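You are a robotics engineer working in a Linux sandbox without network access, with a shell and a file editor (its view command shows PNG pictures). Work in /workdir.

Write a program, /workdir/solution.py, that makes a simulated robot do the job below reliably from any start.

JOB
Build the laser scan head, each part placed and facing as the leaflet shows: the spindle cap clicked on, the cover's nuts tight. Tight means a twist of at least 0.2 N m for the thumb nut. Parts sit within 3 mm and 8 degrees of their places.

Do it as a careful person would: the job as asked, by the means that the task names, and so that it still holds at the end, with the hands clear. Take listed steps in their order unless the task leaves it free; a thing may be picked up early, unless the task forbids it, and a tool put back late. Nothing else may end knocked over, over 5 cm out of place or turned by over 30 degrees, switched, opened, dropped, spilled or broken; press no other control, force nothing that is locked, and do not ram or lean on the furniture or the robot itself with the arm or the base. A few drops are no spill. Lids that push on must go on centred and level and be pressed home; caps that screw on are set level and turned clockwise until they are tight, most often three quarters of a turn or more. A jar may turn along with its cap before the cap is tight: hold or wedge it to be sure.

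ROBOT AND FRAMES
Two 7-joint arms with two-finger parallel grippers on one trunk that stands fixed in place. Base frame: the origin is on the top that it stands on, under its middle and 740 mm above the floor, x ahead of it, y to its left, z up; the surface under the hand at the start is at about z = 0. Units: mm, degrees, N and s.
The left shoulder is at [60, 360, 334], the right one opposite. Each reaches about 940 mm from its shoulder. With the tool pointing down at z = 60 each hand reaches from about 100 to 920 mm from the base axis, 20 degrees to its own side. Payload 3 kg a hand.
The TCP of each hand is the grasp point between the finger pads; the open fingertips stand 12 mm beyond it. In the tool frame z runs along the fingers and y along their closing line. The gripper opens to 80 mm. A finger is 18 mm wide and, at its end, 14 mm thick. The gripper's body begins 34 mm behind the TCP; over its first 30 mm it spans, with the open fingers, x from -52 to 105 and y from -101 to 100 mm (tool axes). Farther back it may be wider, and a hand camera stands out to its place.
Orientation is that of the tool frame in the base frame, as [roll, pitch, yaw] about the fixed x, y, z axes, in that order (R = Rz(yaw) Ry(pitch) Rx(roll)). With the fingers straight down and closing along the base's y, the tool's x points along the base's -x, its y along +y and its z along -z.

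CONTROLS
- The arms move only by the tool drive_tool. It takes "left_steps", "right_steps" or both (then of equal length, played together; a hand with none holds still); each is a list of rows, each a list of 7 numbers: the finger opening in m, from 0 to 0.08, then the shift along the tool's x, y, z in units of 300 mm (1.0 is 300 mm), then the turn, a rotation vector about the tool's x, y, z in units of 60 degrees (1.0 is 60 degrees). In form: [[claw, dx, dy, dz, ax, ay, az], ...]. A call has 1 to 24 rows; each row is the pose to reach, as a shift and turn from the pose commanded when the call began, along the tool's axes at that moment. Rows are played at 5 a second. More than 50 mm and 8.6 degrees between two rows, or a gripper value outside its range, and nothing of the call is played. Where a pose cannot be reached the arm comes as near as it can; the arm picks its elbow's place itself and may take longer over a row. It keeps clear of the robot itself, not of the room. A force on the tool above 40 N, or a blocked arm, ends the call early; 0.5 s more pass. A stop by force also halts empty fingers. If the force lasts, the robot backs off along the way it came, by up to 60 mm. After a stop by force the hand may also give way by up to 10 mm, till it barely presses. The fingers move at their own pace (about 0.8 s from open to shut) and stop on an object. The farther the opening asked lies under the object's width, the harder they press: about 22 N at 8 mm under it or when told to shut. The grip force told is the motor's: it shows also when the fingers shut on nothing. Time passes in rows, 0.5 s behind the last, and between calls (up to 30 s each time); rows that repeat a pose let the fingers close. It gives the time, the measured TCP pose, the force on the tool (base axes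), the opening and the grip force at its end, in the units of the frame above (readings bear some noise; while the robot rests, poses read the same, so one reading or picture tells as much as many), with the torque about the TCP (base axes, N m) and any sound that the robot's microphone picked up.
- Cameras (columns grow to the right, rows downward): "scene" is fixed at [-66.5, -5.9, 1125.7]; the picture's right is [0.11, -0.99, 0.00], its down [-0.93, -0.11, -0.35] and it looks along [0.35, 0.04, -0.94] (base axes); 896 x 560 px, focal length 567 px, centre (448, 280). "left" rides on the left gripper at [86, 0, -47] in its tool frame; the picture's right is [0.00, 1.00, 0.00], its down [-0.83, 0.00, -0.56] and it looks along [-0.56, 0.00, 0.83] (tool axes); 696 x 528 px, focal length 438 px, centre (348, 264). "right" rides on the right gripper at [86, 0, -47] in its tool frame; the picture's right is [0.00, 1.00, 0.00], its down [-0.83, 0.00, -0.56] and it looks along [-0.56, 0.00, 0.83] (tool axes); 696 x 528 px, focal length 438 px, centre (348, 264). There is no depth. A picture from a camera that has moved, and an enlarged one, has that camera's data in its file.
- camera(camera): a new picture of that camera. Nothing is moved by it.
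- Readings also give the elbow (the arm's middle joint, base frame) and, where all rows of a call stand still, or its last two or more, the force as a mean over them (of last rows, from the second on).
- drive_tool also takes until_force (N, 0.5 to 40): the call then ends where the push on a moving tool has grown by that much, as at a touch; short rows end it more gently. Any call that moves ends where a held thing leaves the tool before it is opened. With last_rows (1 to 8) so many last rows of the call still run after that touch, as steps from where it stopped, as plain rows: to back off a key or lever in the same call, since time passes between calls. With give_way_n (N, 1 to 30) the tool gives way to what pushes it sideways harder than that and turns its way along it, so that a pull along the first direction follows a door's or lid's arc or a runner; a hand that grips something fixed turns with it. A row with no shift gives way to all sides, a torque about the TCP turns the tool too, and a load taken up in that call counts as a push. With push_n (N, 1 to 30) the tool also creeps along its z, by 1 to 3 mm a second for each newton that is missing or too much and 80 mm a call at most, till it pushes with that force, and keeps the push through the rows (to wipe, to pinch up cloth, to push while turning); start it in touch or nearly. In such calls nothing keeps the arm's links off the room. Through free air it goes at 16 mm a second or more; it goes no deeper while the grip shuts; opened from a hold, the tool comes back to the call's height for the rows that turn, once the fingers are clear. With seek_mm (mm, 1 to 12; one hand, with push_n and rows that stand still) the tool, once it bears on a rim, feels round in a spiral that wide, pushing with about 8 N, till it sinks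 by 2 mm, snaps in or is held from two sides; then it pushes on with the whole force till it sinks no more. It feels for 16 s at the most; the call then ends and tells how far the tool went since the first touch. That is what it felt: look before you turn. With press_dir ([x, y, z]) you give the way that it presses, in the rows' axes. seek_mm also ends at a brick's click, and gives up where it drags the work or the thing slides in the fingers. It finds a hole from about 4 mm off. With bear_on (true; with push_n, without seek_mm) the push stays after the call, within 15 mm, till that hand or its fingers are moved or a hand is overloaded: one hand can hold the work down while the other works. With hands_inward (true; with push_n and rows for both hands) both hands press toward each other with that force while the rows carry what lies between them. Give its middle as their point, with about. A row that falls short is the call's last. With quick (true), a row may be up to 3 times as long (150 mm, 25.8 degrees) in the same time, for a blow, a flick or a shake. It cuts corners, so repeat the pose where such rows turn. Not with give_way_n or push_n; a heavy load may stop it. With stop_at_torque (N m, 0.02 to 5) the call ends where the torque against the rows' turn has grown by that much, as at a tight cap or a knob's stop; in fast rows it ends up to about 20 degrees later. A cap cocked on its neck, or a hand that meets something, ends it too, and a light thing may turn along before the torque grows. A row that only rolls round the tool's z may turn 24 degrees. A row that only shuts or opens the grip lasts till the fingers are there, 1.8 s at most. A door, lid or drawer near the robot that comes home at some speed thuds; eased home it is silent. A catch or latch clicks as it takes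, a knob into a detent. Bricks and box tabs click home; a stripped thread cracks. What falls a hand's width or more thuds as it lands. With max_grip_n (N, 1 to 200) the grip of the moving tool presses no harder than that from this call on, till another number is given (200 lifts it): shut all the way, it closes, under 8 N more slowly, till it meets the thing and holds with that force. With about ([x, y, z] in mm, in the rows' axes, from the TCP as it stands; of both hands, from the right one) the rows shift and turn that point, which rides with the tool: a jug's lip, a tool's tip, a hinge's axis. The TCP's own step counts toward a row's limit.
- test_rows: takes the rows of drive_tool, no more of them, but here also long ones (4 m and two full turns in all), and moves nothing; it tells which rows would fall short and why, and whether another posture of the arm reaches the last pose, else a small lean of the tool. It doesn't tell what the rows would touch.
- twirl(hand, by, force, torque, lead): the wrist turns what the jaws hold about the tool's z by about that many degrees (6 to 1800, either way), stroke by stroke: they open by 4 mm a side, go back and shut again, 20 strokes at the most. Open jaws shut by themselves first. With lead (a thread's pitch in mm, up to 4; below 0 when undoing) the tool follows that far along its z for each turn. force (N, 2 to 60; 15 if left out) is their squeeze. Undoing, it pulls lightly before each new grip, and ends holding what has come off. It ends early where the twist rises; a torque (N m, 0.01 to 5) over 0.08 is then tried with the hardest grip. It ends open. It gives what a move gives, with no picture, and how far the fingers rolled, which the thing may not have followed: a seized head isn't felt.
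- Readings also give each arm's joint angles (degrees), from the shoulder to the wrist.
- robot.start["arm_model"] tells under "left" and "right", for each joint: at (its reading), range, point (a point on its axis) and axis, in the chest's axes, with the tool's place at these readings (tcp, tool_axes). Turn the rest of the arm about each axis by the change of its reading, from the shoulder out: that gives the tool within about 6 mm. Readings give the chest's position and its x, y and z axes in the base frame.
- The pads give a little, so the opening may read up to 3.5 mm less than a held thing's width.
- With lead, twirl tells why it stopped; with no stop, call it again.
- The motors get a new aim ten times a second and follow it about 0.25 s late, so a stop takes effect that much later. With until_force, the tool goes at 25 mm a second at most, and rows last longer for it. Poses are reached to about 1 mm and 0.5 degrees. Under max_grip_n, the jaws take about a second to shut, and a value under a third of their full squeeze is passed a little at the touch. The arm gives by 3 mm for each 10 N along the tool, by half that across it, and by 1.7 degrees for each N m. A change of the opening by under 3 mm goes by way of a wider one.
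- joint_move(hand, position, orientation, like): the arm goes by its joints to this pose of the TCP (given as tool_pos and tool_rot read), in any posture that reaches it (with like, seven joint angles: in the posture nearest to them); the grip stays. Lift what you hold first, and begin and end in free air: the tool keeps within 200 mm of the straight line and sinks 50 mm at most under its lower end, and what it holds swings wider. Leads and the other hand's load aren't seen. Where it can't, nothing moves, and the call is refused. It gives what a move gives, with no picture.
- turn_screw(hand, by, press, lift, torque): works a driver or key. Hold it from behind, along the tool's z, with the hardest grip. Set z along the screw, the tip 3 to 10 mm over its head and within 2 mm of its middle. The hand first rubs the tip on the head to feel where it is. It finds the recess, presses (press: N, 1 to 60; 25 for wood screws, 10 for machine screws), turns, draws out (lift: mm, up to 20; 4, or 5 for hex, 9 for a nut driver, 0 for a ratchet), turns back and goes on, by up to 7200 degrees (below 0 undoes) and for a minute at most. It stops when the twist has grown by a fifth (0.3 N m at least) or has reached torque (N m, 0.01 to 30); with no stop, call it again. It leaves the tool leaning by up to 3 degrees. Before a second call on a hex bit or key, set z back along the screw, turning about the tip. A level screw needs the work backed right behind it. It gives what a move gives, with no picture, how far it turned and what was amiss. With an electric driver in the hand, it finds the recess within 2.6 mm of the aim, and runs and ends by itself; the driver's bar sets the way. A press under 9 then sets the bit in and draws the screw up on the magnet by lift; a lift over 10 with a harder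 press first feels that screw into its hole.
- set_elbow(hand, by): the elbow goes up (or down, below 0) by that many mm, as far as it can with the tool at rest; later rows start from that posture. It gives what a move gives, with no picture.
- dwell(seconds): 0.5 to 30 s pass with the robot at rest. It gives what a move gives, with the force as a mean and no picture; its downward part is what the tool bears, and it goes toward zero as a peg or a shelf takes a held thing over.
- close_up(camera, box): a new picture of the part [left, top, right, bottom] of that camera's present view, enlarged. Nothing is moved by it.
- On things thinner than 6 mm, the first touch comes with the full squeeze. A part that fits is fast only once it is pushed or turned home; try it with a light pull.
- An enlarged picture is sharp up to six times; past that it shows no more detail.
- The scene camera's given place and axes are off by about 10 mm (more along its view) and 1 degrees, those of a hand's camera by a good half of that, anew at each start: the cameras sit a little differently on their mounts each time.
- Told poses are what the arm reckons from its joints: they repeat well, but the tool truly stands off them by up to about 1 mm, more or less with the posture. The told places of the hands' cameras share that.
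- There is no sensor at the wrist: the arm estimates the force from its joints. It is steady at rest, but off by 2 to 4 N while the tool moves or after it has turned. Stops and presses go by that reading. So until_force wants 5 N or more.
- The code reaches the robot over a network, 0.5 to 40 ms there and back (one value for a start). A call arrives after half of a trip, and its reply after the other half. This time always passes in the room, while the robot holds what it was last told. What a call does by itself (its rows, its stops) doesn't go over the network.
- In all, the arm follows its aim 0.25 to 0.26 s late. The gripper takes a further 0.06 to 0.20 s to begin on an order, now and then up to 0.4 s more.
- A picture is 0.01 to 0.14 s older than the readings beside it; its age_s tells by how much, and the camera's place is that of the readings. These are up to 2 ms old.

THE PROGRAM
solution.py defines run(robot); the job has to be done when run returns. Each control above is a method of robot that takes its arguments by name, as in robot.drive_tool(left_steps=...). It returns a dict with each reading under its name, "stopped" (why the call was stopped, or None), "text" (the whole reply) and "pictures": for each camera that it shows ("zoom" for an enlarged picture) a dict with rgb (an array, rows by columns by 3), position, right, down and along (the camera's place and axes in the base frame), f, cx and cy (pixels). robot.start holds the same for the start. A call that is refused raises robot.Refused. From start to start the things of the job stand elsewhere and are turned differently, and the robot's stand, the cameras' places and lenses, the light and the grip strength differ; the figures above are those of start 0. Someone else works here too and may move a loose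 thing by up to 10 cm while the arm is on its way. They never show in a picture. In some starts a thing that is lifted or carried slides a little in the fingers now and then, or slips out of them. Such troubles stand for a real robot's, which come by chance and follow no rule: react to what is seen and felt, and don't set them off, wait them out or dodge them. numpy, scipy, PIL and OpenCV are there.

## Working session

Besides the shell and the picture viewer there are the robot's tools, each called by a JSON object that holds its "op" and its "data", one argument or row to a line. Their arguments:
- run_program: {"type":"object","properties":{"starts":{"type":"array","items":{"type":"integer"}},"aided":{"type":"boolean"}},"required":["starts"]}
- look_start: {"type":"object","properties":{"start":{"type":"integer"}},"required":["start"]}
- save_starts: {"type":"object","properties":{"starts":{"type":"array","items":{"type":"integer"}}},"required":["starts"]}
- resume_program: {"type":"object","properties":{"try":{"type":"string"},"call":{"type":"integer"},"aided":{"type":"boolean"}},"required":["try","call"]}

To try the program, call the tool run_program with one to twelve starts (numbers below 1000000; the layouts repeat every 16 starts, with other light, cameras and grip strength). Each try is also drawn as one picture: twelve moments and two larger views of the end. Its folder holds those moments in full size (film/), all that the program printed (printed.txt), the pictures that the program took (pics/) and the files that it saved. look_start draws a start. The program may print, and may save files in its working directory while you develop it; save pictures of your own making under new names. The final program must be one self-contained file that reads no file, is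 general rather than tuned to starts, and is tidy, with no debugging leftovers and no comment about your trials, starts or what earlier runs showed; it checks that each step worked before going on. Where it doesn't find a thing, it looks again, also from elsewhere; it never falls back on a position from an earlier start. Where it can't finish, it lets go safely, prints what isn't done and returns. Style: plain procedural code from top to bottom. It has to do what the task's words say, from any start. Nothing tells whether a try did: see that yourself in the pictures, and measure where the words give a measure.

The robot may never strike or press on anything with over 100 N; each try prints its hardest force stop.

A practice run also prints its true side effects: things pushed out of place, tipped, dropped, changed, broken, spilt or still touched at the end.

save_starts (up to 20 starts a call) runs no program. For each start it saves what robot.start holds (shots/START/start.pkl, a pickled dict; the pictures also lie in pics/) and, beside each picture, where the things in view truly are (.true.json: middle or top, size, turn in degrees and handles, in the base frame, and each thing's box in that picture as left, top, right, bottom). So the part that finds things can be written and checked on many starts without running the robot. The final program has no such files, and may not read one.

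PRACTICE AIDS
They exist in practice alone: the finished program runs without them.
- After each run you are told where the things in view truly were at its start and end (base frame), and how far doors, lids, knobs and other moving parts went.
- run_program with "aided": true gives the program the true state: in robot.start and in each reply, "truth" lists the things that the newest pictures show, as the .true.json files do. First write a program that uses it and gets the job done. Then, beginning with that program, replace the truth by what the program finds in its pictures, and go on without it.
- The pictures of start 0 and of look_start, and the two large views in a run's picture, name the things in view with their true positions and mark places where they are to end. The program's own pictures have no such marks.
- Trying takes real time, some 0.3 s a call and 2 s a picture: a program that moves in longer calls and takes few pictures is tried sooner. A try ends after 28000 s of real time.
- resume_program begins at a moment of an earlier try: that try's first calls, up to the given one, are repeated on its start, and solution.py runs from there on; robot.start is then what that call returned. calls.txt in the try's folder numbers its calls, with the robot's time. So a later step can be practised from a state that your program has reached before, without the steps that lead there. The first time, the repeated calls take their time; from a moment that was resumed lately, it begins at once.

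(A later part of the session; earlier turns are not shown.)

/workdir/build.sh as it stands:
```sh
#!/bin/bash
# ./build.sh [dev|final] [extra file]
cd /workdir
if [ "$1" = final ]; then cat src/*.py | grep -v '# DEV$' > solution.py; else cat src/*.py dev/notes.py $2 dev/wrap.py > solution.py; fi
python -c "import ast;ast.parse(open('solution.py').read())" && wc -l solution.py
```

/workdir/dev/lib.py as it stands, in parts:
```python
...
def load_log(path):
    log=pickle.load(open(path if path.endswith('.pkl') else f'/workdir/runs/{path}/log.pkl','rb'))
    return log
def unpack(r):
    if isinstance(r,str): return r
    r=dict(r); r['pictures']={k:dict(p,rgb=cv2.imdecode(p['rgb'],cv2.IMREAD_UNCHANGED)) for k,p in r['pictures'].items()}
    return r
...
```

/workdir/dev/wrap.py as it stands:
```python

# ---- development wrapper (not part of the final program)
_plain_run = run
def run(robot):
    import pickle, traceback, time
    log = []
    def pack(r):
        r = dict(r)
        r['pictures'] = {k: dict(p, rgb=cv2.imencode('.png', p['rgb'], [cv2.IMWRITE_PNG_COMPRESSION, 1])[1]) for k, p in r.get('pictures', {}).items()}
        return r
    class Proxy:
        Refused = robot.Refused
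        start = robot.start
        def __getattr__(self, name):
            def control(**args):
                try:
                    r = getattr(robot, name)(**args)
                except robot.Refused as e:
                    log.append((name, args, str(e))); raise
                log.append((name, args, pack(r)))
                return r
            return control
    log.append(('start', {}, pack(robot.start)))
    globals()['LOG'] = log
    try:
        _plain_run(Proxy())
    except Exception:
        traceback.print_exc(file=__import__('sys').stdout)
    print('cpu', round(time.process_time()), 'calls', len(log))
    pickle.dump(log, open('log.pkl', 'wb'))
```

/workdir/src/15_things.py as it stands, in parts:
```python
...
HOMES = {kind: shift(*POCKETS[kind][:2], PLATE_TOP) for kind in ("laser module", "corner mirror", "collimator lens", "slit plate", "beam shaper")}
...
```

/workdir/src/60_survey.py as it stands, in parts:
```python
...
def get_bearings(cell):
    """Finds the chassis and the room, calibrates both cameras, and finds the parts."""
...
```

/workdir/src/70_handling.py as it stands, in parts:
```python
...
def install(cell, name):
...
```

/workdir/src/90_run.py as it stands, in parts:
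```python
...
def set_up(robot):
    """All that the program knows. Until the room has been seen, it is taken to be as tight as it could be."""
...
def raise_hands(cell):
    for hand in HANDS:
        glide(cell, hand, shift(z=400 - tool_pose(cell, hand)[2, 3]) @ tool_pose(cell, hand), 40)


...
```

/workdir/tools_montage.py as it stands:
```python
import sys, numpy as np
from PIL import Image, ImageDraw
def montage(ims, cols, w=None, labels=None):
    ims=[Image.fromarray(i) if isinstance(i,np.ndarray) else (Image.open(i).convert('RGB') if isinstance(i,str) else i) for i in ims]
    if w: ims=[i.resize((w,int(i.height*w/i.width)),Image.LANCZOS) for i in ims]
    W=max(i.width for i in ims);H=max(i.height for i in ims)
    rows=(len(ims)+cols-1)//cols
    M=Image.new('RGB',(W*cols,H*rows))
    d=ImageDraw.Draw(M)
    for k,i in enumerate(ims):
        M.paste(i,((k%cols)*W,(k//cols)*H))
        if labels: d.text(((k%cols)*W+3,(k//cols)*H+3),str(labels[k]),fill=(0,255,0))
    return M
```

View /workdir/view/top.png

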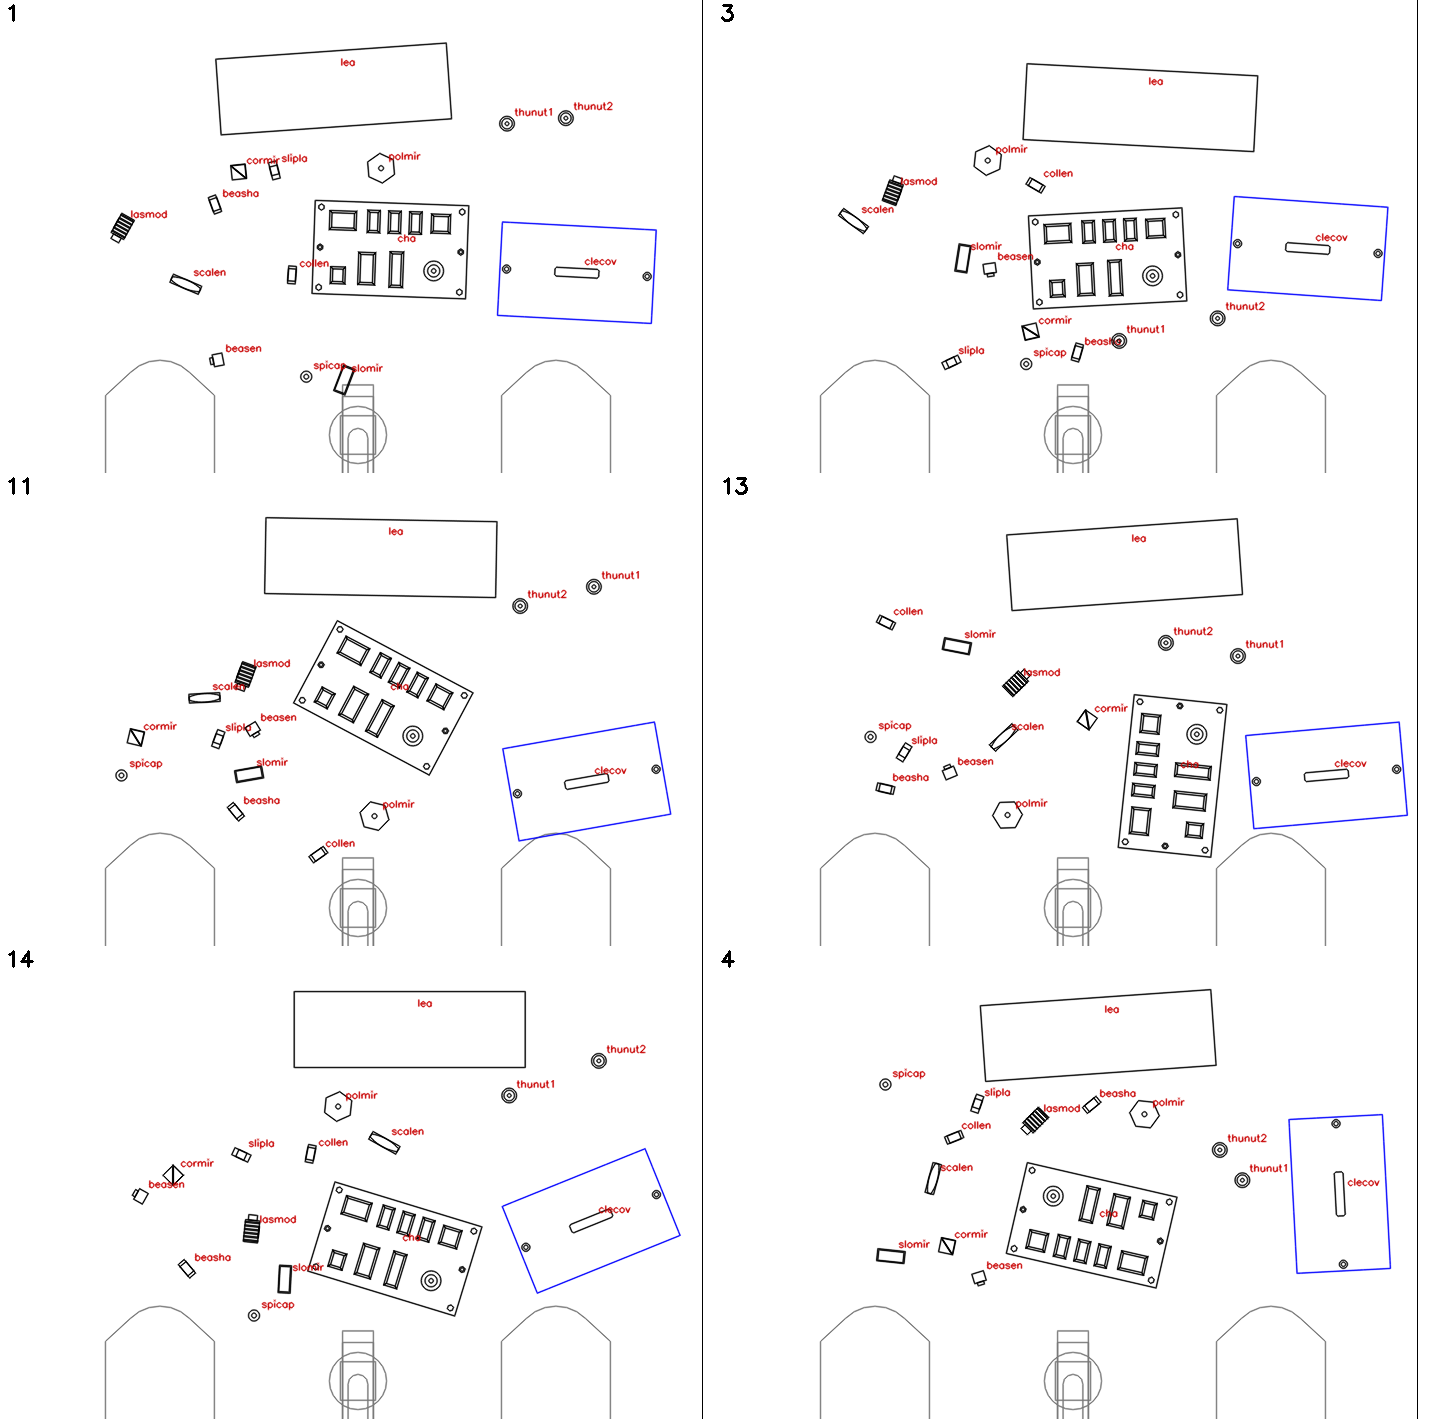

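```bash
cd /workdir && cat > dev/x2.py <<'E'

def run(robot):
    cell = set_up(robot)
    raise_hands(cell)
    if get_bearings(cell):
        for name in list(HOMES)[:10]:
            if not install(cell, name):
                print("Not done:", name)
                if any(cell['held'].values()): break
E
./build.sh dev dev/x2.py
```

```text
1435 solution.py
```

{"op": "run_program", "data": {
  "starts": [16,17,18,19,20,21],
  "aided": true
}}

```text
start 16: the program ran to its end; ended at 402 s after 307 calls; force stops 0; side effects: none; picture: runs/018_start16/film.png
truly, at the start (base frame, mm): scan head chassis middle [218.0, -58.0, 36.0], turned 170.0 degrees; laser module middle [358.0, 304.0, 21.0], turned 80.0 degrees; collimator lens middle [252.0, 109.0, 21.0], turned -53.0 degrees; slit plate middle [145.0, 120.0, 21.0], turned -14.0 degrees; beam shaper middle [237.0, 336.0, 18.0], turned -7.0 degrees; corner mirror middle [177.0, 185.0, 20.0], turned 56.0 degrees; scan lens middle [460.0, 202.0, 18.0], turned 111.0 degrees; sloped mirror middle [373.0, 456.0, 18.0], turned 40.0 degrees; beam sensor middle [420.0, 268.0, 16.0], turned 110.0 degrees; polygon mirror middle [507.0, 273.0, 7.0], turned 36.0 degrees; clear cover middle [284.0, -386.0, 12.0], turned 60.0 degrees; spindle cap middle [294.0, 384.0, 8.0], turned -99.0 degrees; thumb nut middle [500.0, -366.0, 9.0], turned 112.0 degrees; thumb nut middle [471.0, -201.0, 9.0], turned -38.0 degrees; leaflet middle [631.0, -68.0, 133.0], turned -96.0 degrees
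truly, at the end (base frame, mm): scan head chassis middle [218.0, -58.0, 36.0], turned 170.0 degrees; laser module middle [291.0, -122.0, 35.0], turned 170.0 degrees; collimator lens middle [241.0, -113.0, 35.0], turned -10.0 degrees; slit plate middle [204.0, -106.0, 35.0], turned -10.0 degrees; beam shaper middle [165.0, -100.0, 32.0], turned -10.0 degrees; corner mirror middle [121.0, -92.0, 34.0], turned 170.0 degrees; scan lens middle [212.0, -21.0, 32.0], turned 170.0 degrees; sloped mirror middle [265.0, -31.0, 32.0], turned 170.0 degrees; beam sensor middle [316.0, -24.0, 30.0], turned 170.0 degrees; polygon mirror middle [145.0, -9.0, 39.0], turned -70.0 degrees; clear cover middle [284.0, -386.0, 12.0], turned 60.0 degrees; spindle cap middle [145.0, -9.0, 55.0], turned -59.0 degrees; thumb nut middle [500.0, -366.0, 9.0], turned 112.0 degrees; thumb nut middle [471.0, -201.0, 9.0], turned -38.0 degrees; leaflet middle [631.0, -68.0, 133.0], turned -96.0 degrees
cpu 110 calls 308

start 17: the simulator could not run this start; take another

start 18: the program ran to its end; ended at 383 s after 302 calls; force stops 0; side effects: none; picture: runs/018_start18/film.png
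truly, at the start (base frame, mm): scan head chassis middle [275.0, -46.0, 36.0], turned 8.0 degrees; laser module middle [341.0, 438.0, 21.0], turned -67.0 degrees; collimator lens middle [471.0, 5.0, 21.0], turned -27.0 degrees; slit plate middle [329.0, 109.0, 21.0], turned 87.0 degrees; beam shaper middle [119.0, 93.0, 18.0], turned -57.0 degrees; corner mirror middle [547.0, 259.0, 20.0], turned -137.0 degrees; scan lens middle [436.0, 240.0, 18.0], turned -159.0 degrees; sloped mirror middle [247.0, 127.0, 18.0], turned -156.0 degrees; beam sensor middle [69.0, 142.0, 16.0], turned 85.0 degrees; polygon mirror middle [401.0, 161.0, 7.0], turned -15.0 degrees; clear cover middle [297.0, -364.0, 12.0], turned 151.0 degrees; spindle cap middle [186.0, 188.0, 8.0], turned 152.0 degrees; thumb nut middle [591.0, -367.0, 9.0], turned -6.0 degrees; thumb nut middle [538.0, -358.0, 9.0], turned 77.0 degrees; leaflet middle [622.0, -97.0, 133.0], turned -88.0 degrees
truly, at the end (base frame, mm): scan head chassis middle [275.0, -46.0, 36.0], turned 8.0 degrees; laser module middle [185.0, -8.0, 35.0], turned 9.0 degrees; collimator lens middle [236.0, -1.0, 35.0], turned 8.0 degrees; slit plate middle [274.0, 5.0, 35.0], turned 8.0 degrees; beam shaper middle [311.0, 10.0, 32.0], turned -172.0 degrees; corner mirror middle [357.0, 17.0, 34.0], turned 8.0 degrees; scan lens middle [292.0, -80.0, 32.0], turned -172.0 degrees; sloped mirror middle [239.0, -88.0, 32.0], turned 8.0 degrees; beam sensor middle [190.0, -109.0, 32.0], turned 8.0 degrees; polygon mirror middle [359.0, -70.0, 39.0], turned -52.0 degrees; clear cover middle [297.0, -364.0, 12.0], turned 151.0 degrees; spindle cap middle [359.0, -70.0, 54.0], turned 125.0 degrees; thumb nut middle [591.0, -367.0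, 9.0], turned -6.0 degrees; thumb nut middle [538.0, -358.0, 9.0], turned 77.0 degrees; leaflet middle [622.0, -97.0, 133.0], turned -88.0 degrees
cpu 68 calls 303

start 19: the program ran to its end; ended at 420 s after 339 calls; force stops 0; side effects: none; picture: runs/018_start19/film.png
truly, at the start (base frame, mm): scan head chassis middle [321.0, -63.0, 36.0], turned -87.0 degrees; laser module middle [445.0, 326.0, 21.0], turned -20.0 degrees; collimator lens middle [454.0, 68.0, 21.0], turned 150.0 degrees; slit plate middle [132.0, 221.0, 21.0], turned 25.0 degrees; beam shaper middle [150.0, -8.0, 18.0], turned -106.0 degrees; corner mirror middle [188.0, 77.0, 20.0], turned 103.0 degrees; scan lens middle [389.0, 399.0, 18.0], turned 144.0 degrees; sloped mirror middle [321.0, 200.0, 18.0], turned -99.0 degrees; beam sensor middle [300.0, 151.0, 16.0], turned -172.0 degrees; polygon mirror middle [499.0, 155.0, 7.0], turned 144.0 degrees; clear cover middle [339.0, -427.0, 12.0], turned -94.0 degrees; spindle cap middle [129.0, 85.0, 8.0], turned -35.0 degrees; thumb nut middle [171.0, -84.0, 9.0], turned 37.0 degrees; thumb nut middle [212.0, -263.0, 9.0], turned -82.0 degrees; leaflet middle [622.0, -124.0, 133.0], turned -93.0 degrees
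truly, at the end (base frame, mm): scan head chassis middle [321.0, -63.0, 36.0], turned -87.0 degrees; laser module middle [367.0, 24.0, 35.0], turned -87.0 degrees; collimator lens middle [369.0, -27.0, 35.0], turned 94.0 degrees; slit plate middle [372.0, -66.0, 35.0], turned -87.0 degrees; beam shaper middle [374.0, -103.0, 32.0], turned 93.0 degrees; corner mirror middle [377.0, -149.0, 34.0], turned -86.0 degrees; scan lens middle [286.0, -77.0, 32.0], turned 94.0 degrees; sloped mirror middle [283.0, -23.0, 32.0], turned -87.0 degrees; beam sensor middle [266.0, 25.0, 30.0], turned -86.0 degrees; polygon mirror middle [290.0, -145.0, 39.0], turned 93.0 degrees; clear cover middle [339.0, -427.0, 12.0], turned -94.0 degrees; spindle cap middle [291.0, -145.0, 55.0], turned 105.0 degrees; thumb nut middle [171.0, -84.0, 9.0], turned 37.0 degrees; thumb nut middle [212.0, -263.0, 9.0], turned -82.0 degrees; leaflet middle [622.0, -124.0, 133.0], turned -93.0 degrees
cpu 79 calls 340

start 20: the program ran to its end; ended at 341 s after 283 calls; force stops 0; side effects: none; picture: runs/018_start20/film.png
truly, at the start (base frame, mm): scan head chassis middle [283.0, -34.0, 36.0], turned 77.0 degrees; laser module middle [471.0, 71.0, 21.0], turned 135.0 degrees; collimator lens middle [443.0, 216.0, 21.0], turned 22.0 degrees; slit plate middle [504.0, 174.0, 21.0], turned 71.0 degrees; beam shaper middle [502.0, -34.0, 18.0], turned 39.0 degrees; corner mirror middle [245.0, 229.0, 20.0], turned -102.0 degrees; scan lens middle [368.0, 254.0, 18.0], turned 75.0 degrees; sloped mirror middle [227.0, 331.0, 18.0], turned 174.0 degrees; beam sensor middle [186.0, 170.0, 16.0], turned -163.0 degrees; polygon mirror middle [485.0, -130.0, 7.0],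 turned 174.0 degrees; clear cover middle [340.0, -485.0, 12.0], turned -177.0 degrees; spindle cap middle [539.0, 341.0, 8.0], turned -99.0 degrees; thumb nut middle [365.0, -308.0, 9.0], turned -4.0 degrees; thumb nut middle [420.0, -267.0, 9.0], turned -143.0 degrees; leaflet middle [655.0, -44.0, 133.0], turned -86.0 degrees
truly, at the end (base frame, mm): scan head chassis middle [283.0, -34.0, 36.0], turned 77.0 degrees; laser module middle [216.0, -104.0, 35.0], turned 77.0 degrees; collimator lens middle [227.0, -54.0, 35.0], turned -103.0 degrees; slit plate middle [236.0, -17.0, 35.0], turned 77.0 degrees; beam shaper middle [245.0, 19.0, 32.0], turned 77.0 degrees; corner mirror middle [255.0, 64.0, 34.0], turned 77.0 degrees; scan lens middle [321.0, -31.0, 32.0], turned 77.0 degrees; sloped mirror middle [309.0, -84.0, 32.0], turned 77.0 degrees; polygon mirror middle [337.0, 35.0, 39.0], turned -163.0 degrees; clear cover middle [340.0, -485.0, 12.0], turned -177.0 degrees; spindle cap middle [336.0, 35.0, 55.0], turned -121.0 degrees; thumb nut middle [365.0, -308.0, 9.0], turned -4.0 degrees; thumb nut middle [420.0, -267.0, 9.0], turned -143.0 degrees; leaflet middle [655.0, -44.0, 133.0], turned -86.0 degrees
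cpu 62 calls 284

start 21: the program ran to its end; ended at 347 s after 276 calls; force stops 0; side effects: none; picture: runs/018_start21/film.png
truly, at the start (base frame, mm): scan head chassis middle [263.0, 24.0, 36.0], turned 141.0 degrees; laser module middle [542.0, 318.0, 21.0], turned -33.0 degrees; collimator lens middle [420.0, 376.0, 21.0], turned 77.0 degrees; slit plate middle [262.0, 349.0, 21.0], turned 176.0 degrees; beam shaper middle [356.0, 391.0, 18.0], turned -112.0 degrees; corner mirror middle [175.0, 508.0, 20.0], turned -126.0 degrees; scan lens middle [342.0, 257.0, 18.0], turned 73.0 degrees; sloped mirror middle [265.0, 227.0, 18.0], turned -37.0 degrees; beam sensor middle [476.0, 431.0, 16.0], turned 117.0 degrees; polygon mirror middle [444.0, 298.0, 7.0], turned -13.0 degrees; clear cover middle [243.0, -339.0, 12.0], turned -107.0 degrees; spindle cap middle [212.0, 230.0, 8.0], turned 153.0 degrees; thumb nut middle [494.0, -264.0, 9.0], turned -88.0 degrees; thumb nut middle [509.0, -29.0, 9.0], turned 110.0 degrees; leaflet middle [657.0, -22.0, 133.0], turned -90.0 degrees
truly, at the end (base frame, mm): scan head chassis middle [263.0, 24.0, 36.0], turned 141.0 degrees; laser module middle [297.0, -66.0, 35.0], turned 142.0 degrees; collimator lens middle [257.0, -35.0, 35.0], turned -39.0 degrees; slit plate middle [227.0, -11.0, 35.0], turned 141.0 degrees; beam shaper middle [198.0, 13.0, 32.0], turned 142.0 degrees; corner mirror middle [162.0, 41.0, 34.0], turned 141.0 degrees; scan lens middle [277.0, 60.0, 32.0], turned 141.0 degrees; sloped mirror middle [319.0, 26.0, 32.0], turned 142.0 degrees; beam sensor middle [365.0, 6.0, 30.0], turned 141.0 degrees; polygon mirror middle [223.0, 103.0, 39.0], turned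 81.0 degrees; clear cover middle [243.0, -339.0, 12.0], turned -107.0 degrees; spindle cap middle [223.0, 102.0, 54.0], turned 140.0 degrees; thumb nut middle [494.0, -264.0, 9.0], turned -88.0 degrees; thumb nut middle [509.0, -29.0, 9.0], turned 110.0 degrees; leaflet middle [657.0, -22.0, 133.0], turned -90.0 degrees
cpu 62 calls 277
```

```bash
cd /workdir; cat > dev/odd.py <<'E'
"""prints the unusual lines of runs' notes"""
import sys,re,glob
for f in sorted(glob.glob(f'/workdir/runs/{sys.argv[1]}*/notes.txt')):
    print('==',f.split('/')[-2]); name=''
    for l in open(f):
        l=l.rstrip(); n=[float(x) for x in re.findall(r'-?\d+\.?\d*',l.split('] ',1)[1])]
        w=l.split('] ',1)[1]; odd=False
        if w.startswith('PLAN'): name=w[5:16]; odd='None' in w
        elif w.startswith('hold'): odd=n[0]<.5 or max(map(abs,n[1:4]))>2 or max(map(abs,n[4:7]))>2.5 or max(map(abs,n[7:9]))>1.5
        elif w.startswith('chassis'): odd=n[0]<.6 or max(map(abs,n[1:4]))>2
        elif w.startswith('find again'): m=n[1:] if 'nut' in w else n; odd=m[1]<.5 or max(map(abs,m[2:4]))>1.5
        elif w.startswith('down'): odd=abs(n[-4])>1
        elif w.startswith('seated'): odd=n[0]<.55 or max(map(abs,n[1:4]))>1.3
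        elif w.startswith('shut'): odd=abs(n[0]-n[1])>1.7
        elif w.startswith('at grip'): odd='None' not in w
        elif w.startswith('REFUSED'): odd=True
        if odd: print(name,re.sub(r'stopped in row.*?as the tool got','STOP',l)[:170])
E
python dev/odd.py 018
```

```text
== 018_start16
corner mirr [84] find again corner mirror -839 0.0 off truth [-96.42  -4.26   0.  ] yaw -92.1 tilt 0.0/0
beam shaper [193] hold 0.32 [ 0.33  0.11 -0.36] [-0.06 -0.07  0.28] off truth [0.65 0.23 0.7 ] yaw 0.0 tilt 0.3/1
spindle cap [240] down None [0.17 0.66 1.14] [-1.8, -4.0, 7.8] None
beam sensor [259] down STOP [0.45 0.21 6.07] [2.2, -0.2, -0.4] None
== 018_start18
corner mirr [96] hold 0.78 [-3.22  0.03  1.02] [ 0.11  7.9  -0.14] off truth [ 1.24  0.03 -1.38] yaw -0.0 tilt 8.0/0
collimator  [120] hold 0.54 [-2.54 -0.04  2.43] [-0.05  9.39  0.01] off truth [-2.32 -0.1  -2.52] yaw 0.4 tilt 9.0/0
beam shaper [177] hold 0.62 [ 3.    0.28 -3.03] [ -0.44 -11.76  -0.16] off truth [ 1.55 -0.05  4.45] yaw 0.3 tilt 11.7/0
beam shaper [179] down STOP [ 2.07 -0.04  5.33] [5.0, -0.1, 0.6] None
beam shaper [182] seated 0.45 [ 0.63 -0.1  -0.04] [0.29 1.04 1.04] off truth [-3.28 -0.64  0.28] yaw 0.3 tilt 0.2/11
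beam sensor [256] down STOP [0.31 0.19 5.78] [-0.5, -1.3, 0.0] None
beam sensor [259] seated 0.52 [-0.86 -0.47  1.12] [-0.24 -0.23  1.6 ] off truth [ 2.64  0.36 -0.2 ] yaw 0.3 tilt 0.1/13
== 018_start19
corner mirr [129] hold 0.86 [-2.11 -0.34  0.55] [ 0.24  6.73 -0.09] off truth [ 0.09 -2.   -1.28] yaw -0.5 tilt 7.0/0
corner mirr [131] hold 0.84 [ 1.94  0.01 -0.3 ] [-0.03 -5.87 -0.03] off truth [-0.2   2.39  1.43] yaw -0.2 tilt 5.8/7
collimator  [145] find again collimator lens 1738 0.42 off truth [-0.02 -0.88  0.02] yaw -2.4 tilt 0.0/0
collimator  [151] hold 0.91 [ 1.81 -1.44 -2.37] [ 0.21 -0.26 -1.42] off truth [-1.96  0.65  2.36] yaw -0.2 tilt 0.4/0
collimator  [151] chassis 0.77 [-0.73 -2.04  2.25] [ 0.05 -0.04  0.06]
collimator  [153] hold 0.83 [-0.34 -0.27 -0.71] [-0.02 -0.17 -0.19] off truth [-1.88  0.03  3.28] yaw 0.2 tilt 0.1/0
slit plate  [185] find again slit plate 1322 0.42 off truth [ 0.64 -0.67  0.01] yaw 1.0 tilt 0.0/0
beam shaper [229] chassis 0.86 [ 0.2   1.75 -2.63] [ 0.03  0.1  -0.08]
polygon mir [243] find again polygon mirror 1297 0.44 off truth [-0.38 -1.13  0.01] yaw -0.6 tilt 0.0/0
polygon mir [245] find again polygon mirror 1242 0.36 off truth [-0.24 -1.12  0.01] yaw 0.3 tilt 0.0/0
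polygon mir [251] hold 0.65 [ 0.67 -1.19 -2.96] [-0.21  0.27  0.02] off truth [-1.2   0.4   3.16] yaw 0.1 tilt 0.3/0
polygon mir [251] chassis 0.83 [-0.33 -1.5   2.41] [-0.   -0.03  0.03]
polygon mir [253] hold 0.72 [-0.53 -0.13  0.02] [ 0.13 -0.24 -0.06] off truth [-1.78 -0.03  2.14] yaw 0.2 tilt 0.1/0
spindle cap [273] chassis 0.81 [ 0.43  2.06 -2.28] [-0.06 -0.01  0.01]
spindle cap [277] down STOP [0.17 0.34 1.53] [-0.4, -0.9, 2.5] None
scan lens ( [326] find again scan lens 2378 0.45 off truth [ 1.12 -0.77  0.02] yaw -1.5 tilt 0.0/0
scan lens ( [332] hold 0.81 [ 1.69 -0.91 -2.66] [ 0.31 -0.03 -0.9 ] off truth [-1.41  0.14  2.45] yaw -0.5 tilt 0.4/0
scan lens ( [332] chassis 0.78 [-0.36 -1.42  2.35] [ 0.   -0.06 -0.01]
scan lens ( [334] hold 0.75 [ 0.18  0.16 -0.29] [-0.31  0.24 -0.55] off truth [-1.63  0.28  2.74] yaw -0.5 tilt 0.4/0
== 018_start20
laser modul [76] down STOP [ 0.33 -0.46  5.79] [0.2, 1.5, 0.7] None
beam shaper [174] hold 0.69 [ 2.46 -0.1  -3.37] [ 0.12 -9.97 -0.14] off truth [1.31 2.22 3.77] yaw -0.2 tilt 9.9/0
beam shaper [176] down STOP [0.7  1.71 4.23] [-0.3, 2.3, -0.5] None
spindle cap [217] down None [ 0.38 -0.42  1.06] [-1.4, 1.7, 6.1] None
beam sensor [235] hold 0.77 [-2.27 -0.27  1.62] [0.1  5.37 0.28] off truth [-0.61 -1.67 -2.3 ] yaw -0.2 tilt 5.5/0
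beam sensor [239] down None [-0.23 -0.51 -1.21] [-0.9, 0.9, 0.4] None
== 018_start21
laser modul [75] down STOP [ 0.15 -0.2   5.82] [-0.2, 0.8, -0.4] None
corner mirr [96] down STOP [-0.39 -0.11  1.27] [-2.1, 2.9, 1.2] None
collimator  [113] hold 0.6 [-1.21 -0.55  1.7 ] [0.24 6.55 0.37] off truth [-1.33  0.54 -1.4 ] yaw -0.3 tilt 6.5/0
collimator  [115] down STOP [ 0.58 -0.92  5.93] [-0.3, -1.9, 0.9] None
collimator  [118] seated 0.34 [ 2.69 -1.57  0.78] [ 1.4  -0.21  0.37] off truth [ 2.4  -4.68 -0.48] yaw 0.2 tilt 0.1/15
spindle cap [198] seated 0.79 [-0.3   0.19  1.57] [ 0.04 -0.57  0.  ] off truth [-0.08  0.13 -1.6 ] yaw 1.1 tilt 0.1/0
```

```bash
cd /workdir && for s in 16 18 19 20 21; do grep -E "sighting|mount" runs/018_start$s/notes.txt | sed 's/^\[[0-9]*\] //; s/sighting [a-z]* //' | tr '\n' ';'; echo; done; python - <<'E'
exec(open('/workdir/dev/lib.py').read())
from PIL import Image
ims=[]
for s,k in ((18,96),(18,120),(18,177),(20,174),(20,235),(21,113)):
    log=load_log(f'018_start{s}'); r=unpack(log[k][2]); ims.append(list(r['pictures'].values())[0]['rgb'][:528,148:548])
h=min(i.shape[0] for i in ims)
Image.fromarray(np.vstack([np.hstack([i[:h] for i in ims[:3]]),np.hstack([i[:h] for i in ims[3:]])])).save('/workdir/view/a.png')
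E
```

```text
57988 0.84;55146 0.87;31037 0.83;29546 0.81;37406 0.84;mount left [-2.98 -2.9  -5.92  0.07 -0.22 -0.13 -2.09  0.88 -0.03  0.01  0.01 -0.2 ] worst 0.53;46695 0.86;35739 0.77;58675 0.84;42554 0.84;36235 0.79;mount right [-0.64 -1.04  3.45 -0.05  0.27 -0.02  0.34  0.43 -0.01  0.    0.02 -0.09] worst 0.47;
48480 0.85;59451 0.84;37572 0.83;25085 0.83;38352 0.85;mount left [ 0.28 -1.52  4.33 -0.09  0.29 -0.21 -0.79 -1.09 -0.26 -0.02  0.02 -0.12] worst 0.45;57543 0.8;49253 0.81;37058 0.76;39685 0.76;29182 0.73;mount right [ 2.55  0.22  5.85 -0.42  0.29 -0.28 -1.24  0.01  0.07  0.    0.08 -0.1 ] worst 0.74;
44576 0.76;41958 0.8;26016 0.75;56575 0.85;55723 0.86;41633 0.81;28502 0.81;44218 0.83;mount right [ 4.68 -0.16  3.46 -0.38  0.25  0.24  7.91 -4.6  -0.13  0.03  0.   -0.26] worst 0.49;45932 0.76;41735 0.8;26947 0.74;22624 0.73;22239 0.74;mount left [  3.76  -8.18 -16.82  -0.26  -0.38  -0.15  -0.55  -4.46   2.41   0.01   0.    -0.23] worst 0.43;
57467 0.82;60058 0.84;43697 0.82;25700 0.78;43308 0.82;mount left [-2.03 -0.75  3.97  0.32  0.26 -0.02  7.74 -5.39  0.13  0.01  0.02  0.23] worst 0.57;50665 0.84;57477 0.84;42869 0.83;30234 0.83;37105 0.83;mount right [-2.21 -0.89 -0.28  0.89 -0.46 -0.38  0.39 -0.19  0.18  0.01  0.02  0.03] worst 0.39;
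63275 0.81;57600 0.78;34642 0.76;39637 0.75;34737 0.75;mount left [ -8.46  -1.48  -3.6    0.43  -0.47   0.25  -0.5  -11.61   0.     0.02   0.05  -0.44] worst 0.67;53315 0.83;62752 0.86;40963 0.78;37830 0.77;35095 0.77;mount right [ 6.77 -1.26 -0.92  0.38 -0.62  0.01  0.81 -0.82 -1.21 -0.02  0.   -0.03] worst 0.51;
```

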